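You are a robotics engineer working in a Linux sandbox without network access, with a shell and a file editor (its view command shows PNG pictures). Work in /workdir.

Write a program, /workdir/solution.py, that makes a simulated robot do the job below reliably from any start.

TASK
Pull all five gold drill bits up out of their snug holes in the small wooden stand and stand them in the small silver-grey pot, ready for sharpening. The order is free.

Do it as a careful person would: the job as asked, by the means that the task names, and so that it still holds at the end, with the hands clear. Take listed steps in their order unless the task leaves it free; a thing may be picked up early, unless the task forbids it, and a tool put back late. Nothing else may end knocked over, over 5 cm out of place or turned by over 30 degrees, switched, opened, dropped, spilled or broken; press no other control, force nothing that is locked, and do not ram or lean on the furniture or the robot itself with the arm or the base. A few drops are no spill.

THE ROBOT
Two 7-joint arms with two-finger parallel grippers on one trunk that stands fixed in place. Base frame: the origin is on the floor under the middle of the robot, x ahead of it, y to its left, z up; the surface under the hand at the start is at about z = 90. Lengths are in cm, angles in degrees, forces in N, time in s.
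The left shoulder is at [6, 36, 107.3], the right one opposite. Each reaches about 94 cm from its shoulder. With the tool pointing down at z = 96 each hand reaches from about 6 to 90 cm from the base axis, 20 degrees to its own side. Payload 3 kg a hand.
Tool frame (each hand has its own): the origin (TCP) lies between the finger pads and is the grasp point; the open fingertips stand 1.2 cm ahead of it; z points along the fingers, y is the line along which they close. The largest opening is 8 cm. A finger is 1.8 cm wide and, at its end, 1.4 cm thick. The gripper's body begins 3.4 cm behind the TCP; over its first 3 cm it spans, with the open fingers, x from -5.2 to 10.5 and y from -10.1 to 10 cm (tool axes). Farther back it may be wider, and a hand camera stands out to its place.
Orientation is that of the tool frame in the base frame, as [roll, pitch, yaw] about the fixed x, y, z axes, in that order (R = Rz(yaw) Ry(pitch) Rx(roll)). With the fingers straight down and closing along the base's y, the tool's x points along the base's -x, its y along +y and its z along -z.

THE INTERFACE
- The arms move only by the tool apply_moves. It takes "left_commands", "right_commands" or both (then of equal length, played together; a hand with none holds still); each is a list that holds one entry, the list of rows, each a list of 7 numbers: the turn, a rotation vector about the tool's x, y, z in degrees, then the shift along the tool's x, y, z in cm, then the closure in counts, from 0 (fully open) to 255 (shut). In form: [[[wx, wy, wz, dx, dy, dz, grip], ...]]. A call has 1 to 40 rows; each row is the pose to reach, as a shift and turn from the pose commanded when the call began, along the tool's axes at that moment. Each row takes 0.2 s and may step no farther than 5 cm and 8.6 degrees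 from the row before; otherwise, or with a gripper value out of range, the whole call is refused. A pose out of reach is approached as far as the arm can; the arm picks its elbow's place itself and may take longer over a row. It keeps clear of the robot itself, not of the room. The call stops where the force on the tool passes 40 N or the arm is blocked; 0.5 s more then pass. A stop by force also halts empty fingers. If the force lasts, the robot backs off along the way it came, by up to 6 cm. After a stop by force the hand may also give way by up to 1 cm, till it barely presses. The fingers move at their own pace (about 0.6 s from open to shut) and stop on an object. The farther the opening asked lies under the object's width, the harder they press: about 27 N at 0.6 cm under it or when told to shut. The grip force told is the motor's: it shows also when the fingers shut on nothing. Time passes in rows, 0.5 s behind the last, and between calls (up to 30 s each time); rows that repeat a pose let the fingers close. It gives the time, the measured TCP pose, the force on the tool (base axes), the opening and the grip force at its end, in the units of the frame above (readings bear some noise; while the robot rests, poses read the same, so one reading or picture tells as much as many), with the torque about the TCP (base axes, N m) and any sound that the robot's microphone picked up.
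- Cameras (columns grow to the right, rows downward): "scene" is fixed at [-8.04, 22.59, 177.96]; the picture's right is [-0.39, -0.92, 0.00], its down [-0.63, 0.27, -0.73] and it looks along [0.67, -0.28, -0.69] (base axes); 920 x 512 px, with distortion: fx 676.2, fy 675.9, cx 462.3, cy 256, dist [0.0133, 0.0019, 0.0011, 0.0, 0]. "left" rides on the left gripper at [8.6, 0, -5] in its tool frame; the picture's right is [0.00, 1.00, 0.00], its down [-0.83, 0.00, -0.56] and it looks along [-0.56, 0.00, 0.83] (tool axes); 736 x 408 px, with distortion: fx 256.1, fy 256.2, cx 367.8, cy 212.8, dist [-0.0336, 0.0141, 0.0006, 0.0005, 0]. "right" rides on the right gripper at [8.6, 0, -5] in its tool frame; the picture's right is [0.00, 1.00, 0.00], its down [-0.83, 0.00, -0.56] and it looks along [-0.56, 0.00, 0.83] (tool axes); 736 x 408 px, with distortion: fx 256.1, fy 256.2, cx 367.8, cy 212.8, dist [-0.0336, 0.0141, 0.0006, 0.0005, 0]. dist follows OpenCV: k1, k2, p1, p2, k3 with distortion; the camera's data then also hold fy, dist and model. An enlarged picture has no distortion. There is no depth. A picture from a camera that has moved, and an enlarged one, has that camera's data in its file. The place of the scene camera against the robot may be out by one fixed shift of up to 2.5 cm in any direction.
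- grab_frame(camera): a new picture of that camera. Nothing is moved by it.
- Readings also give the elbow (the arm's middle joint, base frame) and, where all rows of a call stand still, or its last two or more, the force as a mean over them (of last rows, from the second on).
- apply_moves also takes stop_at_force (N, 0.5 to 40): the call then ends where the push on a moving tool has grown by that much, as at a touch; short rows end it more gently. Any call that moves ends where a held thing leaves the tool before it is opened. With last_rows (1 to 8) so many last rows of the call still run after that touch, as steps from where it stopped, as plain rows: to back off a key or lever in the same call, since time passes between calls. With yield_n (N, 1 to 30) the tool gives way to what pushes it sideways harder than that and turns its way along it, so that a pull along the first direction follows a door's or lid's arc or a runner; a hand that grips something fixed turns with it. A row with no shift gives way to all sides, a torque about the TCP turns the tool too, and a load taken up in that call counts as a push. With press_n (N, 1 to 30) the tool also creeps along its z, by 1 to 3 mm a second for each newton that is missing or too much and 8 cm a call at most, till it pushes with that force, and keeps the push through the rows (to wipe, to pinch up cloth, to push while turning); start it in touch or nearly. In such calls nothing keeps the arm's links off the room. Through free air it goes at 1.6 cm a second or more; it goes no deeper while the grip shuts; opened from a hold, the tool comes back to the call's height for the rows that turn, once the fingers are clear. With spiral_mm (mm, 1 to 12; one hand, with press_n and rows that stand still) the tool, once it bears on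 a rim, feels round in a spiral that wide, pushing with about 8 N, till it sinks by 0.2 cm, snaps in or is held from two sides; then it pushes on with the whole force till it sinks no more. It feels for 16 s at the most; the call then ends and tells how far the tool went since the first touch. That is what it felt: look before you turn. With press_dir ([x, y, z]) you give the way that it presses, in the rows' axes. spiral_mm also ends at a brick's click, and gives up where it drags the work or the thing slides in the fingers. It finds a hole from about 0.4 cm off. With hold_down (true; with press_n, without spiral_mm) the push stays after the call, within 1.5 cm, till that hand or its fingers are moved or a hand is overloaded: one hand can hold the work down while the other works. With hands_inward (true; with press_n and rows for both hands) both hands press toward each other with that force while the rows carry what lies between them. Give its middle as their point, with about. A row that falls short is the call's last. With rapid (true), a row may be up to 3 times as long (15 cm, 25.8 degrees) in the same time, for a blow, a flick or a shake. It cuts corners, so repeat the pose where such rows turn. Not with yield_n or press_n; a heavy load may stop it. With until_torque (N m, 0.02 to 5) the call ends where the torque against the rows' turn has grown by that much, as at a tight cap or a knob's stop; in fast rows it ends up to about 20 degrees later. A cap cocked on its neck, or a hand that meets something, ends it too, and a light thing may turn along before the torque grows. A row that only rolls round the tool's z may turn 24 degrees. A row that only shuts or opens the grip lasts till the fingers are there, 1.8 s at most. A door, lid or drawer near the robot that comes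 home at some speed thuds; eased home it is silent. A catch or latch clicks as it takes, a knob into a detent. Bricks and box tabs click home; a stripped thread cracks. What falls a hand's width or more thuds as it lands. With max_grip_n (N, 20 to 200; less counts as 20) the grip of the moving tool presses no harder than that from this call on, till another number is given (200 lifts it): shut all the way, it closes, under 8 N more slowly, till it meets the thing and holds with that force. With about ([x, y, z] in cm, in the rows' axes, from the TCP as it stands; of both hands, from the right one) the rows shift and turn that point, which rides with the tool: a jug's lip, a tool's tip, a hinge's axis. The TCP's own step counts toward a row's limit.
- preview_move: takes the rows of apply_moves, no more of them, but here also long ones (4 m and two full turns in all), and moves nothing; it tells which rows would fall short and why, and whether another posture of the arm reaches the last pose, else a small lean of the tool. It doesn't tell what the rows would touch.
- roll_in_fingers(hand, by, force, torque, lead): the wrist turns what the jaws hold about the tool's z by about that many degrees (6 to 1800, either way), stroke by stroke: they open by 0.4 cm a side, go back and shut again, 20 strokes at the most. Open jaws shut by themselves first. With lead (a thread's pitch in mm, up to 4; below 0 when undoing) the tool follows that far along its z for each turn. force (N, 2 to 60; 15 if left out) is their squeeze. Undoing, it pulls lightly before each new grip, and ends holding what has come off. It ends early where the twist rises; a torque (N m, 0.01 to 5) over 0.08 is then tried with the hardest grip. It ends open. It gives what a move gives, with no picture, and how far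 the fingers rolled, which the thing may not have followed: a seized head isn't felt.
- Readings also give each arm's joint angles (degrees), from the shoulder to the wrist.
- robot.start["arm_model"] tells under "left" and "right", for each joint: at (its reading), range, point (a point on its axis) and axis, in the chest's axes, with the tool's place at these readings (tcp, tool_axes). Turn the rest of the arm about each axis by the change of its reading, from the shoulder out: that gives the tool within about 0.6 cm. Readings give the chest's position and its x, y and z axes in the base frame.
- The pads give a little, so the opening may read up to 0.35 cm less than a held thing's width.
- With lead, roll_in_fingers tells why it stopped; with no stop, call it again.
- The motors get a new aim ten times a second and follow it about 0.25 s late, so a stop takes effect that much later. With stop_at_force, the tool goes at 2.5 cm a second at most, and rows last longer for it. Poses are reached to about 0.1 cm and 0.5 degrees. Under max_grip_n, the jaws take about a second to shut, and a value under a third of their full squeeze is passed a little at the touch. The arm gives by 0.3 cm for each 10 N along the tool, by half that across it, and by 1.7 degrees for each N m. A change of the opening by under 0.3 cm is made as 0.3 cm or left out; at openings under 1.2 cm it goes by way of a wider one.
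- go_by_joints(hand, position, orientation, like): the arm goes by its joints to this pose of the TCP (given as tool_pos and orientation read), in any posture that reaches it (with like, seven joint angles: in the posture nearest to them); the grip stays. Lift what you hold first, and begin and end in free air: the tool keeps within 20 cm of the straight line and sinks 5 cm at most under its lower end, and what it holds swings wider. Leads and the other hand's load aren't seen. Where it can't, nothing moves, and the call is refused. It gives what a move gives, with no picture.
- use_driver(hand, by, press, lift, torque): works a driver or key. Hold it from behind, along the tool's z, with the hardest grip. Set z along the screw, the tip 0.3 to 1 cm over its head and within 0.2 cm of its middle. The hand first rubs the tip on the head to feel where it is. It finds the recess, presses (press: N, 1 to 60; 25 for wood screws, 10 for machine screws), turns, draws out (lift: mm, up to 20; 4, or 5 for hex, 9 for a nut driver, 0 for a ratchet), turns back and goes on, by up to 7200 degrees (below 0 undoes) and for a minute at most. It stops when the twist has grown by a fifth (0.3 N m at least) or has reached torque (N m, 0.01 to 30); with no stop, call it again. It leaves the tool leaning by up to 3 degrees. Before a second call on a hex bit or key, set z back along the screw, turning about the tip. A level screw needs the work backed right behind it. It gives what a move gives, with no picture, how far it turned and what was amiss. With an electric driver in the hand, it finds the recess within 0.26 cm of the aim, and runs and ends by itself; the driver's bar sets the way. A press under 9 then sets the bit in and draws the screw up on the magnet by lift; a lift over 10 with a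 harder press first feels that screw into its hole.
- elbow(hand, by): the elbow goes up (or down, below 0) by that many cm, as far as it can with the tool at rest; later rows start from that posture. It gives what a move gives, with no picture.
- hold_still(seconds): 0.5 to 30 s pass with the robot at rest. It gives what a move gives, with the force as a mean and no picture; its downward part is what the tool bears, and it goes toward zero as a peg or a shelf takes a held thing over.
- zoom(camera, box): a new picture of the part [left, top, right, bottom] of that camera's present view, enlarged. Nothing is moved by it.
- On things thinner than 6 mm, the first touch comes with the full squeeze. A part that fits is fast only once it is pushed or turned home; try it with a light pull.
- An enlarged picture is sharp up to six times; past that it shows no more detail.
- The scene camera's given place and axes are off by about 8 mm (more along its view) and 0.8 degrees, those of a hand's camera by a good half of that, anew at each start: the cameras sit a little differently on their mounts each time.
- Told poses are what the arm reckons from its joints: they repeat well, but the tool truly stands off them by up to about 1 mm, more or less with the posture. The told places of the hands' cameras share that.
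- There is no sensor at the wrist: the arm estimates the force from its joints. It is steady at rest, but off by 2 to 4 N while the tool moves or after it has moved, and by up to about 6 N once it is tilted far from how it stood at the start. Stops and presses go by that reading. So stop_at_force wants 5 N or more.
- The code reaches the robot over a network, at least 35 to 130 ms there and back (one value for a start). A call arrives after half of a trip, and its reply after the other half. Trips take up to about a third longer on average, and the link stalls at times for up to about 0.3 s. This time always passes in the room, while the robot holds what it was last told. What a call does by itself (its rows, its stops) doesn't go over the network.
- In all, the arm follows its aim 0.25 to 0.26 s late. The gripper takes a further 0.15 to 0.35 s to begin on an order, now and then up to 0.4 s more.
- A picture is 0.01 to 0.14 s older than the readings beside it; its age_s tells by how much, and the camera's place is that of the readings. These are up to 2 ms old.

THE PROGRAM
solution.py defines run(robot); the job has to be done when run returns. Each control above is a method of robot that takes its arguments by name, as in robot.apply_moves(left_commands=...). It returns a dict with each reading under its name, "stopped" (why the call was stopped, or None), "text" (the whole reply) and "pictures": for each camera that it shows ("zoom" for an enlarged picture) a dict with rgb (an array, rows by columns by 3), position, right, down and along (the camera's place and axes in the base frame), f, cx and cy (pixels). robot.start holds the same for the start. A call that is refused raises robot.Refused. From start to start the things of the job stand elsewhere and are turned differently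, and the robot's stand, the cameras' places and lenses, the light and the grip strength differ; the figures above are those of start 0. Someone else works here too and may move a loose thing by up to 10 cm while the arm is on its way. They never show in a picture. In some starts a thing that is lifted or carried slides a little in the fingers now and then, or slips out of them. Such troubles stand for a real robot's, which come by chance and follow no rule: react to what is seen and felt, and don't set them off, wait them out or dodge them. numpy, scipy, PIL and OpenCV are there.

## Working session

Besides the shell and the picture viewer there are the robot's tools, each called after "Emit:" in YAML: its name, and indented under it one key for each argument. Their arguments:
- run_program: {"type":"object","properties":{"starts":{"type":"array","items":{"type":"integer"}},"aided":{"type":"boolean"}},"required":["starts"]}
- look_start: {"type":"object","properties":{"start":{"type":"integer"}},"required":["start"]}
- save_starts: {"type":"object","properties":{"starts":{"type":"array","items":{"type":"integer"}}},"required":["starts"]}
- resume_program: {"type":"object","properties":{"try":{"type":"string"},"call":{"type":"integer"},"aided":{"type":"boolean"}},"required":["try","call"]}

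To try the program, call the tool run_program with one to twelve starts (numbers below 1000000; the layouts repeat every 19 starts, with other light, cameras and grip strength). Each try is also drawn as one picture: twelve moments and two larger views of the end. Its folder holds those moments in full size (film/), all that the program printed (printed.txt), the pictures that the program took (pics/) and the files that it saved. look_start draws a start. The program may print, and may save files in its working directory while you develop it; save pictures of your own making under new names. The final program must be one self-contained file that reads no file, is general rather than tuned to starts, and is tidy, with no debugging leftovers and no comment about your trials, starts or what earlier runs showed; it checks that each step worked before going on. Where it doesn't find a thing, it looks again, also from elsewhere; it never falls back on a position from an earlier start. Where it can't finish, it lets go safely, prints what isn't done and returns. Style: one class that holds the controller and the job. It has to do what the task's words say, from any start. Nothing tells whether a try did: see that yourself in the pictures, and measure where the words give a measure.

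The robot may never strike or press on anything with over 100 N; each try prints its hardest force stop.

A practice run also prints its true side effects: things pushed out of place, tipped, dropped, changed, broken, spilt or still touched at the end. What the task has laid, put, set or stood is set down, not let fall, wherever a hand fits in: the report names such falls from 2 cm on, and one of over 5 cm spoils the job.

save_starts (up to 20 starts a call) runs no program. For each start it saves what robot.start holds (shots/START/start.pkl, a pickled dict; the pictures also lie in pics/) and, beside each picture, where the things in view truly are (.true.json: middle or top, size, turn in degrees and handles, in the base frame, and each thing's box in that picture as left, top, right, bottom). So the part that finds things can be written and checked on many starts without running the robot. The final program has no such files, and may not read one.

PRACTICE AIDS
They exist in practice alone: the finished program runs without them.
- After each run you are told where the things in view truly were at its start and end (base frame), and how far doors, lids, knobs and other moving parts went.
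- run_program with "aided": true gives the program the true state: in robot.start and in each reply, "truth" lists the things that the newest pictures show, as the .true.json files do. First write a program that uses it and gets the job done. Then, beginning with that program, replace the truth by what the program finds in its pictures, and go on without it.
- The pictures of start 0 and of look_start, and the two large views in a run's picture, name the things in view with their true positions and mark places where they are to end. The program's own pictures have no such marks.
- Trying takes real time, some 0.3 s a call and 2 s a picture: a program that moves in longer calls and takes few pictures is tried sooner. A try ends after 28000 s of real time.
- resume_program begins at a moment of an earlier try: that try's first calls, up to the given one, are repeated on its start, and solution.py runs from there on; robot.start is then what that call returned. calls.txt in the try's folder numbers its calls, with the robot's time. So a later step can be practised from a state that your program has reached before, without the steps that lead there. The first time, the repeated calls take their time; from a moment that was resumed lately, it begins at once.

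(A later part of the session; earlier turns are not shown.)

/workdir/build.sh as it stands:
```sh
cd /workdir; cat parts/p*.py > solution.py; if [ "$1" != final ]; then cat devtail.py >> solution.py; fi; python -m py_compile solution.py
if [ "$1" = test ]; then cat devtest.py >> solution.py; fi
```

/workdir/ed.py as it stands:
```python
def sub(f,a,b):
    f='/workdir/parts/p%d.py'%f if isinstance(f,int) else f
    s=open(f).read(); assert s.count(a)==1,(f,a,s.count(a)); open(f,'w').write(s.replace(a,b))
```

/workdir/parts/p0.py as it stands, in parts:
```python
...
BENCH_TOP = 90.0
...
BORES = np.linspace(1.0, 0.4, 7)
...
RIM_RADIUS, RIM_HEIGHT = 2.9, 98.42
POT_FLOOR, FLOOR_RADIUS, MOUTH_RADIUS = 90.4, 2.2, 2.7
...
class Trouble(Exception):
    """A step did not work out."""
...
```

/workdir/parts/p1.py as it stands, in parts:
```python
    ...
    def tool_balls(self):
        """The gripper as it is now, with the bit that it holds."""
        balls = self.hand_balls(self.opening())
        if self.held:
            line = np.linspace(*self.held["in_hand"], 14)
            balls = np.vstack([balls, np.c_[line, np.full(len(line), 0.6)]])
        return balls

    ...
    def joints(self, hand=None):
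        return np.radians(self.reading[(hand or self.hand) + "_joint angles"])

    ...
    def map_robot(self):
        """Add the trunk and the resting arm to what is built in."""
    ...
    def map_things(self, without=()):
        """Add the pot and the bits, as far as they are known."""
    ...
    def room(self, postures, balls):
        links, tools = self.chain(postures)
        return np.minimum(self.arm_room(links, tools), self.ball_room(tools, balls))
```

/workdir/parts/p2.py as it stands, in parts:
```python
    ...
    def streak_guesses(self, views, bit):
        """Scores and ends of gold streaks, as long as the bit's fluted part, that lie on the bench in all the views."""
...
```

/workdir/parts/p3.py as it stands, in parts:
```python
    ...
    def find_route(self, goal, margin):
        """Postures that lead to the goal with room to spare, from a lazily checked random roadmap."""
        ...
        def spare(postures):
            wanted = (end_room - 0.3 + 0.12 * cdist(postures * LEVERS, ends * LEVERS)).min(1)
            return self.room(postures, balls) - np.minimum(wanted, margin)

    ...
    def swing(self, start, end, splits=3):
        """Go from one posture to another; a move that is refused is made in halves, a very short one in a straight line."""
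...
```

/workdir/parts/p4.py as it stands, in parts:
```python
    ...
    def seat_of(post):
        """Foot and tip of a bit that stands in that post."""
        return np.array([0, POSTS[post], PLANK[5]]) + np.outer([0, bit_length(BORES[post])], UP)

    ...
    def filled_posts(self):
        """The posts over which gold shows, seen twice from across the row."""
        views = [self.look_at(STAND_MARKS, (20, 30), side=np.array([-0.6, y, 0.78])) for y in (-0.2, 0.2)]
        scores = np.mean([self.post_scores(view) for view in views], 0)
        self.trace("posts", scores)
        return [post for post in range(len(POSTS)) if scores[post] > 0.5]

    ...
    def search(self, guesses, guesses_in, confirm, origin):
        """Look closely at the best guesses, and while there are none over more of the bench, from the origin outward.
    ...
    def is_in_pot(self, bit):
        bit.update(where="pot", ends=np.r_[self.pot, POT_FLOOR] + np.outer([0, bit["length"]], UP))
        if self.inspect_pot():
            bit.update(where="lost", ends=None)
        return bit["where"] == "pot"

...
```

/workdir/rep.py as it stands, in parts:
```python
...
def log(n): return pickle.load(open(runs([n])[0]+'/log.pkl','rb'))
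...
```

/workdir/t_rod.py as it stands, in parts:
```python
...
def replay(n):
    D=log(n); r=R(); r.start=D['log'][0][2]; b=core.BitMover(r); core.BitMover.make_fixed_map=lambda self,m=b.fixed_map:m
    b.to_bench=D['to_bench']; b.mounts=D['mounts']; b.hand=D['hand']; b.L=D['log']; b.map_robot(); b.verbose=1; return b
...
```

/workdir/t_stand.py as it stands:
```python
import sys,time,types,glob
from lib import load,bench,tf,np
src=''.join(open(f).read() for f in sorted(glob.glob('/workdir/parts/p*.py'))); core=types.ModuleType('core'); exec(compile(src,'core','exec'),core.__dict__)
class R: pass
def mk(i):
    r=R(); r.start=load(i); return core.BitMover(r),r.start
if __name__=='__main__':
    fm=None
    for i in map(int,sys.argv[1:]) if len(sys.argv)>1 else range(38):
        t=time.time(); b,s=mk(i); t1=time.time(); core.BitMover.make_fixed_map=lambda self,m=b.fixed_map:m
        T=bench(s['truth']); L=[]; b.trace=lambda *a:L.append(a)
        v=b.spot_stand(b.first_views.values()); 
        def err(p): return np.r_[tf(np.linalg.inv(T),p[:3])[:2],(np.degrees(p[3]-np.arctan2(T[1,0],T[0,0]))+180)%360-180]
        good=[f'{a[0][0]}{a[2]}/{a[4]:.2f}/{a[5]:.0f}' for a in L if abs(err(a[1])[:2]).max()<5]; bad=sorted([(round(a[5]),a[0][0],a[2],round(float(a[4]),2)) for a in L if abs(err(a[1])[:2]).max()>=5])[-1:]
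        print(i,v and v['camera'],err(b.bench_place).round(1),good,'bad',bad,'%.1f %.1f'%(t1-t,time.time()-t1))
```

```bash
cd /workdir && cat parts/p1.py && cat rep.py sm.py pv.py t_stray.py
```

```text
    # ---------------------------------------------------------------- the arms' geometry

    def make_arm(self, hand):
        """Joint axes, limits and a covering of balls, at the arm's start posture in the base frame."""
        start = self.robot.start
        model = start["arm_model"][hand]
        chest = pose_of(np.transpose(start["chest axes"]), start["chest position"])
        axis = unit(np.array(model["axis"]) @ chest[:3, :3].T)
        point = apply(chest, model["point"])
        tool = chest @ pose_of(Rotation.from_matrix(np.transpose(model["tool_axes"])).as_matrix(), model["tcp"])
        side = np.sign(axis[0, 2])
        shoulder, elbow, wrist, flange = point[[0, 3, 4, 6]]
        upper = unit(point[2] - shoulder)
        fore = axis[4] * np.sign(axis[4] @ (wrist - elbow))
        back = -tool[:3, 2]
        balls = [(0, shoulder - k * UP, 7.0) for k in (10, 18, 26)]
        balls += [(1, shoulder + k * axis[1], 6.2) for k in (-7, 0, 7)]
        balls += [(1, shoulder + k * upper, 6.3) for k in (9, 16, 23)]
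        balls += [(2, (shoulder + 25 * upper + elbow) / 2 + k * axis[3], 5.5) for k in (-3, 3)]
        balls += [(3, elbow + k * axis[3], 5.8) for k in (-6, 0, 6)]
        balls += [(3, (wrist - 31.4 * fore + elbow) / 2 + k * axis[3], 5.5) for k in (-3, 3)]
        balls += [(3, wrist - k * fore, 6.0) for k in (29.4, 25.4)]
        balls += [(4, wrist - a * fore + side * b * axis[5], r) for a, b, r in (
            (22, 0, 6), (18, 3, 5.5), (14, 6.5, 4.3), (10.5, 8, 4), (7, 8.5, 4.3), (3.5, 8, 5), (0, 7.5, 5.7), (0, 4, 5.7))]
        balls += [(5, wrist, 5.4), (5, (wrist + flange + 10.7 * back) / 2, 5.2)]
        balls += [(5, flange + k * back, 5.0) for k in (9.7, 14.2)]
        link, centre, radius = map(np.array, zip(*balls))
        return dict(axis=axis, point=point, zero=np.radians(model["at"]), limits=np.radians(model["range"]),
                    camera=np.linalg.inv(self.tool(hand)) @ self.first_views[hand]["pose"],
                    tool=tool, side=side, link=link, centre=np.c_[centre, np.ones(len(link))], radius=radius)

    def hand_balls(self, opening, hand=None):
        """Balls (x, y, z, radius) in the tool frame that cover the gripper; the first twelve are the fingers."""
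        balls = []
        for side in (-1, 1):
            balls += [(x, side * (opening / 2 + 0.72), z, 0.75) for x in (-0.35, 0.35) for z in (0.55, -0.1)]
            balls += [(0, side * (opening / 2 + 1.5), -1.5, 1.05), (0, side * (opening / 2 + 1.7), -2.8, 1.15)]
        balls += [(x, y, -4.3, 0.85) for x in (-1, 1) for y in np.linspace(-9.4, 9.4, 13)]
        balls += [(0, y, z, r) for z, r in ((-6, 2.2), (-8.7, 2.7)) for y in np.linspace(r - 10.5, 10.5 - r, 7)]
        balls += [(x, y, z, 1.2) for x in (-1.1, 1.1) for y in (-9.2, 9.2) for z in (-6, -8, -10)]
        balls += [(-4.25, y, z, 1.45) for y in (-0.7, 0.7) for z in (-5.7, -7.5)]
        balls += [(x, 0, 0.4 * x - 10.7, 0.85) for x in (3.5, 5, 6.5)] + [(9.4, 0, -6.8, 2.1)]
        balls += [(x, y, -13.6, 2.5) for x in (-1.3, 1.3) for y in (4.5, 7)] + [(0, 0, -13.8, 4.9), (0, -8, -11.8, 2.6)]
        return np.array(balls) * [1, -self.arms[hand or self.hand]["side"], 1, 1]

    def tool_balls(self):
        """The gripper as it is now, with the bit that it holds."""
        balls = self.hand_balls(self.opening())
        if self.held:
            line = np.linspace(*self.held["in_hand"], 14)
            balls = np.vstack([balls, np.c_[line, np.full(len(line), 0.6)]])
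        return balls

    def other_hand(self):
        return HANDS[self.hand == "left"]

    def shoulder(self, hand):
        return apply(self.to_bench, self.arms[hand]["point"])[0]

    def joints(self, hand=None):
        return np.radians(self.reading[(hand or self.hand) + "_joint angles"])

    def tool(self, hand=None):
        hand = hand or self.hand
        axes = Rotation.from_euler("xyz", self.reading[hand + "_orientation"], degrees=True).as_matrix()
        return self.to_bench @ pose_of(axes, self.reading[hand + "_tool_pos"])

    def chain(self, postures, hand=None):
        """For each posture, how its seven links have moved, and the tool's pose."""
        arm = self.arms[hand or self.hand]
        frame, links = self.to_bench, []
        for axis, point, angle in zip(arm["axis"], arm["point"], (np.atleast_2d(postures) - arm["zero"]).T):
            axes = turn(angle[:, None] * axis)
            frame = frame @ pose_of(axes, point - axes @ point)
            links.append(frame)
        return np.stack(links, 1), frame @ arm["tool"]

    def solve(self, postures, goals, rounds=30):
        """Damped least-squares inverse kinematics: postures that keep off the limits, and which of them arrived."""
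        arm = self.arms[self.hand]
        low, high = arm["limits"].T + [[0.2], [-0.2]]
        for _ in range(rounds):
            links, tools = self.chain(postures)
            axes = np.einsum("nkij,kj->nki", links[..., :3, :3], arm["axis"])
            points = np.einsum("nkij,kj->nki", links[..., :3, :3], arm["point"]) + links[..., :3, 3]
            twist = Rotation.from_matrix(goals[..., :3, :3] @ tools[:, :3, :3].transpose(0, 2, 1)).as_rotvec()
            error = np.hstack([(goals[..., :3, 3] - tools[:, :3, 3]) / 30, twist])
            jacobian = np.concatenate([np.cross(axes, tools[:, None, :3, 3] - points) / 30, axes], 2)
            gram = jacobian.transpose(0, 2, 1) @ jacobian + 0.002 * np.eye(6)
            step = (jacobian @ np.linalg.solve(gram, error[..., None]))[..., 0]
            postures = np.clip(postures + step / np.maximum(1, abs(step).max(1, keepdims=True) / 0.4), low, high)
        return postures, abs(error).max(1) < 0.003

    def link_balls(self, links, hand=None):
        arm = self.arms[hand or self.hand]
        return np.einsum("nkij,kj->nki", links[:, arm["link"], :3], arm["centre"])

    # ---------------------------------------------------------------- free room

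    @staticmethod
    def stamp(grid, low, high, distance):
        """Enter a solid that lies between two corners, given its distance function, into a map."""
        first = np.clip(np.floor(low - FAR - MAP_ORIGIN), 0, MAP_SHAPE).astype(int)
        last = np.clip(np.ceil(high + FAR + 1 - MAP_ORIGIN), 0, MAP_SHAPE).astype(int)
        window = tuple(map(slice, first, last))
        if (last > first).all():
            points = np.stack(np.mgrid[window], -1).astype(np.float32) + MAP_ORIGIN.astype(np.float32)
            grid[window] = np.minimum(grid[window], distance(points))

    @staticmethod
    def overshoot(excess):
        return np.linalg.norm(np.maximum(excess, 0), axis=-1) + np.minimum(excess.max(-1), 0)

    def stamp_box(self, grid, box):
        low, high = np.array(box[::2], float), np.array(box[1::2], float)
        self.stamp(grid, low, high, lambda p: self.overshoot(np.maximum(low - p, p - high)))

    def stamp_cylinder(self, grid, axis, middle, radius, half):
        reach = np.where(np.arange(3) == axis, half, radius)

        def distance(points):
            offset = points - middle
            radial = np.linalg.norm(np.delete(offset, axis, -1), axis=-1)
            return self.overshoot(np.stack([abs(offset[..., axis]) - half, radial - radius], -1))
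        self.stamp(grid, middle - reach, middle + reach, distance)

    def stamp_rod(self, grid, start, end, radius):
        start, end = np.array(start, float), np.array(end, float) + 1e-3
        self.stamp(grid, np.minimum(start, end) - radius, np.maximum(start, end) + radius,
                   lambda p: rod_distance(p, start, end) - radius)

    def make_fixed_map(self):
        grid = np.full(MAP_SHAPE, FAR, np.float32)
        for box in FIXED_BOXES:
            self.stamp_box(grid, box)
        for cylinder in FIXED_CYLINDERS:
            self.stamp_cylinder(grid, *cylinder)
        for rod in FIXED_RODS:
            self.stamp_rod(grid, *rod)
        return grid

    def map_robot(self):
        """Add the trunk and the resting arm to what is built in."""
        other = self.other_hand()
        self.room_map = self.fixed_map.copy()
        self.stamp_rod(self.room_map, *apply(self.to_bench, [[-8, 0, 60], [-8, 0, 190]]), 7)
        links, tools = self.chain(self.joints(other), other)
        centres = np.vstack([self.link_balls(links, other)[0],
                             apply(tools[0], [[0, 0, -2], [0, -7, -7], [0, 0, -9], [0, 7, -7], [8, 0, -7]])])
        for centre, radius in zip(centres, np.r_[self.arms[other]["radius"] + 3, 8, 8, 9, 8, 7]):
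            self.stamp_rod(self.room_map, centre, centre, radius)
        self.map_things()

    def map_things(self, without=()):
        """Add the pot and the bits, as far as they are known."""
        self.map = self.room_map.copy()
        if self.pot is not None:
            self.stamp_cylinder(self.map, 2, np.r_[self.pot, 94.25], 3.0, 4.25)
        for bit in self.bits:
            if bit["ends"] is not None and not any(bit is other for other in without):
                self.stamp_rod(self.map, *bit["ends"], bit["diameter"] / 2)

    def distance(self, points, grid=None):
        cells = np.moveaxis(points - MAP_ORIGIN, -1, 0)
        return map_coordinates(self.map if grid is None else grid, cells, order=1, mode="nearest")

    def ball_room(self, tools, balls, grid=None):
        return (self.distance(apply(tools, balls[:, :3]), grid) - balls[:, 3]).min(-1)

    def arm_room(self, links, tools):
        """The least gap of the arm's links to the room, and of the hand to its own arm."""
        arm = self.arms[self.hand]
        centres = self.link_balls(links)
        gap = (self.distance(centres) - arm["radius"])[:, arm["link"] > 1].min(1) - 0.7
        corners = apply(tools, [[9.4, 0, -6.8], [0, -8.5, -9], [0, 8.5, -9], [0, 0, 0], [0, 0, 10]])
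        inner = arm["link"] < 5
        apart = np.linalg.norm(corners[:, :, None] - centres[:, None, inner], axis=-1) - arm["radius"][inner] - 3.5
        return np.minimum(gap, 3 * apart.min((1, 2)))

    def room(self, postures, balls):
        links, tools = self.chain(postures)
        return np.minimum(self.arm_room(links, tools), self.ball_room(tools, balls))

import sys,glob,pickle
from lib import *
def runs(a): return [d for x in a for d in sorted(glob.glob('/workdir/runs/%03d_start%s'%(int(str(x).split(':')[0]),(str(x)+':*').split(':')[1])))]
def log(n): return pickle.load(open(runs([n])[0]+'/log.pkl','rb'))
if __name__=='__main__':
    for d in runs(sys.argv[1:]): print(d); print(open(d+'/trace.txt').read())
import sys
from rep import *
def summ(d):
    D=pickle.load(open(d+'/log.pkl','rb')); L=D['log']; i=int(d.split('start')[1].split('_')[0]); T=bench(load(i%19)['truth']); Ti=np.linalg.inv(T); h=D['hand']
    out=[]; pot=None; cur=None; tilts={}; shut=False; last=None
    for k,(name,a,o) in enumerate(L):
        if isinstance(o,str): out.append(f'{k}:REFUSED'); continue
        if h+'_tool_pos' in o: tool=np.array(o[h+'_tool_pos']); R=Ro.from_euler('xyz',o[h+'_orientation'],degrees=True).as_matrix(); w=o[h+'_width']
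        if name=='apply_moves' and h+'_commands' in a:
            g=a[h+'_commands'][0][-1][6]
            if g==255 and not shut: out.append(f'\n  {k}:grip{w}'); last=None; cur=w
            if g<255 and shut: out.append(f'{k}:open'); rel=True
            shut=g==255
        st=o.get('stopped')
        if st: out.append(f"{k}:"+('SLIP@%.1f'%tool[2] if 'left the tool' in st else 'touch' if 'as much as' in st else 'STOP '+st[:70]))
        if not o.get('pictures'): continue
        tl=dict(tilts)
        for t in o.get('truth',[]):
            c=np.array(t['centre'])
            if t['name']=='brush pot':
                p=np.r_[tf(Ti,c)[:2],t['tilt']/5]
                if pot is None or abs(p-pot).max()>.35: out.append(f"{k}:POT{p[:2].round(1)}t{t['tilt']}"); pot=p
            if t['name']=='drill bit':
                dd=min(t['size']); loc=R.T@(c-tool)
                if shut and abs(dd-cur)<.05 and w>.3:
                    if last is None or abs(loc-last).max()>.25: out.append(f"{k}:hold{loc.round(1)}t{t['tilt']}")
                    last=loc; foot=t['foot_top_z'][0]
                else: tl[dd]=t['tilt'] if t['foot_top_z'][0]<91.2 else 1000+t['tilt']
        ch={a:b for a,b in tl.items() if abs(b-tilts.get(a,0))>4}
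        if ch: out.append(f'{k}:tilt{ch}')
        tilts=tl
    E=Ti@np.linalg.inv(D['to_bench']); print(d.split('/')[-1],'err',E[:3,3],'%.2f'%np.degrees(E[1,0]),' '.join(out))
if __name__=='__main__':
    for d in runs(sys.argv[1:]): summ(d)
# python pv.py N:start:k ...  -> sheet of the pictures
import sys
from rep import *
from overlay import sheet
ims=[]; C={}
for a in sys.argv[1:]:
    n,s,k=a.split(':'); key=n+':'+s
    if key not in C: C[key]=log(key)['log']
    p=list(C[key][int(k)][2]['pictures'].values())[0]; im=cv2.resize(np.ascontiguousarray(p['rgb']),(644,357),interpolation=cv2.INTER_AREA)
    cv2.putText(im,a,(5,15),0,.5,(0,255,0)); ims.append(im)
sheet(ims,2)
from t_rod import *
from rep import runs
import re,multiprocessing as mp
def one(d):
    m=re.search(r'(\d+)_start(\d+)',d); n=f'{int(m[1])}:{m[2]}'; b=replay(n); out=[]; b.verbose=0
    for line in open(d+'/trace.txt'):
        w=line.split()
        if w[2:3]!=['potted']: continue
        k=int(w[0]); ks=[j for j in range(k+1) if b.L[j][0]=='grab_frame']; T={}
        for j in [0]+ks: T.update(truth(b,j))
        b.pot=[p[:2] for kk,(p,_) in T.items() if kk[0]=='b'][0]; loose=[]; b.bits=[]
        for kk,(p,tl) in T.items():
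            if kk[0]!='d': continue
            if np.linalg.norm(p[:2]-b.pot)<3 and p[2]>94: continue
            if abs(p[0])<.3 and tl<3: b.bits.append(dict(ends=p+np.outer([-.5,.5],[0,0,5.5+8*kk[1]])))
            elif p[2]<97: loose.append(p)
        for j in ks[-1:]:
            G=b.streak_guesses([view(b,i) for i in ks[-2:]],dict(length=11.9))
            for s,e in G: out.append((n,j,round(float(s),2),e.mean(0)[:2].round(0).tolist(),any(np.linalg.norm(e.mean(0)[:2]-p[:2])<6 for p in loose)))
    return out,k
if __name__=='__main__':
    R=sum([r[0] for r in mp.Pool(2).map(one,runs(sys.argv[1:]))],[])
    print('true',sorted(r[2] for r in R if r[4])); F=sorted([r for r in R if not r[4]],key=lambda r:-r[2]); print(len(F),'false'); [print(f[:4]) for f in F[:16]]
```

```bash
cd /workdir && cat > e1.py <<'EOF'
from ed import sub
sub(4, '''self.streak_guesses(views[0], bit) if cdist''', '''self.streak_guesses(views, bit) if cdist''')
sub(4, '''        place = bit["last_seen"]
        bit["ends"] = None
        self.map_things()
        if np.linalg.norm((place - self.seat_of(bit["post"])[0])[:2]) < 2 and bit["post"] in self.filled_posts():
            bit.update(where="stand", ends=self.seat_of(bit["post"]))
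        elif not (np.linalg.norm(place[:2] - self.pot) < 7 and self.is_in_pot(bit)):
            if not self.search([], lambda view: self.streak_guesses(view, bit), confirm, np.r_[place[:2], BENCH_TOP + 1]):
                bit["tries"] += 3
                raise Trouble("a dropped bit is not to be seen")
        self.map_things()
''', '''        place = bit["last_seen"]
        off_pot = np.linalg.norm(place[:2] - self.pot)
        entered = off_pot < MOUTH_RADIUS and place[2] < RIM_HEIGHT + bit["length"] / 2
        bit["ends"] = None
        self.map_things()
        if np.linalg.norm((place - self.seat_of(bit["post"])[0])[:2]) < 2 and bit["post"] in self.filled_posts():
            bit.update(where="stand", ends=self.seat_of(bit["post"]))
        elif not (entered and self.is_in_pot(bit)
                  or self.search([], lambda view: self.streak_guesses([view], bit), confirm, np.r_[place[:2], BENCH_TOP + 1])
                  or off_pot < 5 and self.is_in_pot(bit)):
            bit["tries"] += 3
            raise Trouble("a dropped bit is not to be seen")
        self.map_things()
''')
EOF
python e1.py && sh build.sh test && python rep.py 24:48 | head -40
```

```text
/workdir/runs/024_start48
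0 0 spot 87.06
1 4 look 0.69 [-14.55  12.56 122.61]
3 7 spot 83.92
3 7 look 0.45 [ -9.62  -2.81 112.02]
5 10 stand [71.55 69.93  0.    0.78] [-0.3  -0.1  -0.08 -0.   -0.01  0.  ] [78. 89.]
5 10 look 0.69 [ -2.46   5.33 114.15]
7 14 stand [71.34 69.85 -0.    0.78] [-0.15  0.27  0.28  0.01 -0.01  0.  ] [64. 90. 58.]
7 14 look 0.73 [  0.84   5.41 111.02]
10 22 stand [71.34 69.92 -0.    0.78] [-0.22  0.34  0.16  0.01 -0.01  0.  ] [73. 87. 49. 72.]
10 22 posts [1.92 1.79 1.75 1.8  1.69 0.69 0.43]
10 22 idle 31.17
10 22 park 0.27 [ 0.45 46.01 32.6  -1.83] 56.85
12 26 look 0.79 [-30.41 -10.31 118.09]
14 29 pot_in [-44.64 -17.6 ] [-44.85 -18.  ] 1.29 [-44.85 -18.  ] 1.29
14 29 look 0.56 [-45.76 -24.2  111.56]
19 41 confirm [-44.79 -17.95] [1.29 1.44]
19 41 plan [-0.  -0.   9.7] 0.96 1.34 [-1.85  0.24  0.16  0.41  0.68 -0.7 ]
21 60 plan [-0.  -0.   9.7] 0.95 1.34 [-1.83 -0.13 -0.22  0.41  0.69 -0.81]
23 80 plan [-0.  -0.   9.7] 0.96 1.34 [-1.81  0.68  0.23 -0.05  0.62 -0.82]
30 101 grip 1.0 0.6 [0.3 0.1 0.4] [ -0.01   6.04 100.46]
31 104 FORCED MOVE [-44.79 -17.95] [-43.73 -12.41]
31 104 standing 1.34 [ 1.71  1.64 -0.04 -0.52  0.07 -2.2 ]
35 108 pot_in [-43.73 -12.41] [-44.02 -12.39] 0.28 [-42.75 -12.77] 0.56
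36 108 look 0.2 [-39.84 -12.48 114.71]
38 111 pot_in [-44.8  -18.08] [-44.85 -18.  ] 1.12 [-44.85 -18.  ] 1.12
38 111 look 0.4 [-48.54 -21.76 116.34]
41 116 confirm [-44.86 -18.  ] [1.13 0.97]
41 116 standing 0.66 [-1.76  1.53 -0.51 -0.2  -1.3  -0.72]
43 118 pot_in [-44.86 -18.  ] [-44.97 -18.07] 1.31 [-44.97 -18.07] 1.31
47 125 pot_in [-44.86 -18.  ] [-45.09 -18.04] 0.98 [-45.09 -18.06] 0.97
47 125 down 0.0 0.01 [0.1 1.5 0.6]
49 130 look 0.08 [-46.64 -16.48 108.76]
51 131 pot_in [-44.86 -18.  ] [-45.01 -18.06] 1.26 [-45.01 -18.06] 1.25
51 131 look 0.23 [-51.78 -16.09 110.52]
53 134 pot_in [-44.86 -18.  ] [-44.78 -18.09] 1.19 [-44.78 -18.09] 1.19
53 134 potted [0.6] [-46.13 -16.98]
53 134 plan [-0.  -0.  10.2] 0.94 1.88 [ 0.6   1.73 -0.47 -0.38 -1.42 -0.38]
60 148 grip 1.0 0.7 [-0.2 -0.2  0.6] [  0.01   2.99 101.02]
61 151 standing 1.99 [-1.74 -1.63 -0.   -0.12  0.76 -0.34]
```

```bash
cd /workdir && cat t_rod.py | head -40; python - <<'EOF'
from rep import *
L=log('24:48')['log']
for k in range(12,31):
    n,a,o=L[k]
    if isinstance(o,str): print(k,n,'REF',o[:100]); continue
    print(k,n,o.get('time'),o.get('left_tool_pos'),o.get('left_joint angles'),o.get('stopped'))
EOF
```

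```text
from t_stand import *
from rep import log
from overlay import sheet,cv2
def replay(n):
    D=log(n); r=R(); r.start=D['log'][0][2]; b=core.BitMover(r); core.BitMover.make_fixed_map=lambda self,m=b.fixed_map:m
    b.to_bench=D['to_bench']; b.mounts=D['mounts']; b.hand=D['hand']; b.L=D['log']; b.map_robot(); b.verbose=1; return b
def view(b,k):
    for n,a,o in b.L[:k]:
        if not isinstance(o,str) and 'left_width' in o: b.reading.update(o)
    b.robot.grab_frame=lambda camera:b.L[k][2]; v=b.snap(b.L[k][1]['camera']); v['rgb']=b.L[k][2]['pictures'][v['camera']]['rgb']; return v
def truth(b,k): return {(t['name'][0],min(t['size'])):(tf(b.to_bench,t['centre']),t['tilt']) for t in b.L[k][2]['truth'] if t['name'] in('drill bit','brush pot')}
def show(b,v,at,s=2,h=75):
    im=cv2.resize(v['rgb'],None,fx=s,fy=s,interpolation=cv2.INTER_CUBIC)
    for bit in b.bits:
        if bit['ends'] is not None and bit['where']!='stand': p=np.int32((b.project(v,bit['ends'])+.5)*s); cv2.line(im,tuple(p[0]),tuple(p[1]),(0,255,0),1)
    c=np.int32(b.project(v,np.array([at]))[0]*s).clip(h*s,None); return im[c[1]-h*s:c[1]+h*s,c[0]-h*s:c[0]+h*s]
if __name__=='__main__':
    ims=[]
    for n,k1,k2,ds in(('9:7',76,85,(.6,.7,.8,.9)),('9:3',68,82,(.6,.7,.8)),('9:10',88,100,(.6,.7,.8,.9))):
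        b=replay(n); T=truth(b,k1); b.pot=[p[:2] for k,(p,t) in T.items() if k[0]=='b'][0]
        b.bits=[dict(diameter=d,length=core.bit_length(d),where='pot',ends=np.array([np.r_[b.pot,90.4],np.r_[b.pot,100]])) for d in ds]
        v1=view(b,k1); k2=max(k for k in range(k2+1) if b.L[k][0]=='grab_frame'); b.held=dict(in_hand=np.array([[0,0,12.],[0,0,-1]])); v2=view(b,k2)
        b.pot,sh=b.fit_pot([v1,v2],b.pot); t=time.time(); b.fit_potted([v1,v2]); print(sh,[(T['d',d][0][:2].round(1).tolist(),T['d',d][1]) for d in ds[::-1]],time.time()-t)
        ims+=[show(b,v,np.r_[b.pot,98],h=55) for v in(v1,v2)]
    sheet(ims,6)
12 grab_frame None None None None
13 go_by_joints 28.6 [57.02, 41.19, 118.07] [-17.5, 10.0, 0.3, 90.6, 26.9, 110.3, 65.9] None
14 grab_frame None None None None
15 go_by_joints 35.7 [55.81, 40.5, 122.46] [-15.4, 1.2, 0.1, 94.5, 23.2, 104.5, 85.1] None
16 go_by_joints 37.3 [46.3, 36.2, 121.82] [-4.0, -22.2, 3.7, 118.4, -0.4, 92.6, 48.9] None
17 go_by_joints 39.5 [51.16, 14.2, 116.36] [5.0, -9.5, 22.5, 114.4, -5.7, 77.7, 33.3] None
18 go_by_joints 41.3 [55.95, 20.47, 111.58] [1.3, 1.9, 19.7, 107.8, -9.8, 83.4, 39.9] None
19 grab_frame None None None None
20 apply_moves 44.0 [55.95, 20.47, 111.58] [1.3, 1.9, 19.7, 107.8, -9.8, 83.4, 39.9] None
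21 apply_moves 60.5 [54.43, 18.92, 113.65] [2.2, -0.1, 20.6, 107.0, -8.7, 86.2, 41.0] None
22 apply_moves 62.8 [54.43, 18.92, 113.65] [2.2, -0.1, 20.6, 107.0, -8.7, 86.2, 41.0] None
23 apply_moves 79.7 [52.95, 17.49, 115.73] [3.2, -1.8, 21.4, 105.9, -7.7, 89.2, 42.1] None
24 apply_moves 81.9 [52.96, 17.49, 115.74] [3.2, -1.8, 21.4, 105.8, -7.7, 89.2, 42.1] None
25 go_by_joints 88.5 [49.47, 16.7, 122.87] [4.4, -10.5, 21.7, 105.4, -7.0, 92.7, 38.1] None
26 go_by_joints 90.7 [49.39, 40.28, 145.32] [8.0, -20.8, -1.3, 89.9, -25.1, 95.8, 29.9] None
27 go_by_joints 93.5 [63.99, 53.97, 129.52] [-5.0, 6.0, -9.5, 80.4, -9.5, 86.2, -25.0] None
28 go_by_joints 95.7 [67.09, 74.13, 108.02] [-25.9, 32.9, -8.7, 70.5, 4.8, 77.0, -79.3] None
29 apply_moves 99.4 [67.07, 74.18, 100.46] [-25.8, 34.8, -8.3, 78.5, 5.0, 67.1, -79.4] None
30 apply_moves 101.0 [67.07, 74.19, 100.46] [-26.0, 34.6, -8.1, 78.8, 5.4, 66.8, -79.7] None
```

```bash
cd /workdir && cat > e2.py <<'EOF'
from ed import sub
sub(0, '''        self.bits = []
        self.held''', '''        self.trail = []
        self.bits = []
        self.held''')
sub(3, '''            nodes = np.clip(nodes, low, high)
            nodes = np.vstack([ends, nodes[(spare(nodes) > 0.3)''', '''            nodes = np.vstack([np.clip(nodes, low, high), *self.trail[-40:]])
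            nodes = np.vstack([ends, nodes[(spare(nodes) > 0.2)''')
sub(3, '''        """Postures that lead to the goal with room to spare, from a lazily checked random roadmap."""''',
 '''        """Postures that lead to the goal with room to spare, from a lazily checked roadmap of random and earlier ones."""''')
sub(3, '''                self.swing(*pair)
''', '''                self.swing(*pair)
                self.trail.append(pair[1])
''')
EOF
python e2.py && sh build.sh test && head -20 t_stand.py && cat > t_route.py <<'EOF'
from t_rod import *
b=replay('24:48'); b.verbose=0
def at(k):
    for n,a,o in b.L[:k+1]:
        if not isinstance(o,str) and 'left_width' in o: b.reading.update(o)
at(20); b.pot=np.array([-44.79,-17.95]); b.bits=[dict(diameter=d,length=5.5+8*d,post=p,where='stand',ends=b.seat_of(p)) for p,d in enumerate(core.BORES[:5])]; b.map_robot()
goal=np.radians(b.L[28][2]['left_joint angles'])
print(b.room(np.array([b.joints(),goal]),b.tool_balls()))
for tr in (0,1):
    b.trail=[np.radians(o['left_joint angles']) for n,a,o in b.L[:20] if n=='go_by_joints' and a['hand']=='left'] if tr else []
    for i in range(4):
        t=time.time(); r=b.find_route(goal,3.0); print(tr, r and len(r), round(time.time()-t,1))
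EOF
python t_route.py
```

```text
import sys,time,types,glob
from lib import load,bench,tf,np
src=''.join(open(f).read() for f in sorted(glob.glob('/workdir/parts/p*.py'))); core=types.ModuleType('core'); exec(compile(src,'core','exec'),core.__dict__)
class R: pass
def mk(i):
    r=R(); r.start=load(i); return core.BitMover(r),r.start
if __name__=='__main__':
    fm=None
    for i in map(int,sys.argv[1:]) if len(sys.argv)>1 else range(38):
        t=time.time(); b,s=mk(i); t1=time.time(); core.BitMover.make_fixed_map=lambda self,m=b.fixed_map:m
        T=bench(s['truth']); L=[]; b.trace=lambda *a:L.append(a)
        v=b.spot_stand(b.first_views.values()); 
        def err(p): return np.r_[tf(np.linalg.inv(T),p[:3])[:2],(np.degrees(p[3]-np.arctan2(T[1,0],T[0,0]))+180)%360-180]
        good=[f'{a[0][0]}{a[2]}/{a[4]:.2f}/{a[5]:.0f}' for a in L if abs(err(a[1])[:2]).max()<5]; bad=sorted([(round(a[5]),a[0][0],a[2],round(float(a[4]),2)) for a in L if abs(err(a[1])[:2]).max()>=5])[-1:]
        print(i,v and v['camera'],err(b.bench_place).round(1),good,'bad',bad,'%.1f %.1f'%(t1-t,time.time()-t1))
[2.93 5.31]
0 None 6.9
0 5 7.0
0 None 7.1
0 None 7.5
1 5 6.0
1 None 7.7
1 3 7.6
1 None 7.4
```

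```bash
cd /workdir && cat > e3.py <<'EOF'
from ed import sub
sub(3, '''((300, 0.3), (600, 0.6), (1200, 1.0)):''', '''((300, 0.3), (40, 0.3), (600, 0.6), (1200, 1.0)):''')
sub(3, '''            for _ in range(count):
                total, before''', '''            for _ in range(max(count, 300)):
                total, before''')
EOF
python e3.py && python t_route.py && cat >> t_route.py <<'EOF'
print(b.room(np.array(b.trail),b.tool_balls()))
EOF
python t_route.py | tail -1
```

```text
[2.93 5.31]
0 3 5.1
0 None 7.1
0 5 6.6
0 None 6.3
1 3 0.6
1 3 0.6
1 3 0.5
1 3 0.5
[6.3  6.3  6.3  6.3  6.3  4.91 4.47 5.09 6.3  2.93]
```

```bash
cd /workdir && sh build.sh test
```

```text
(no output)
```

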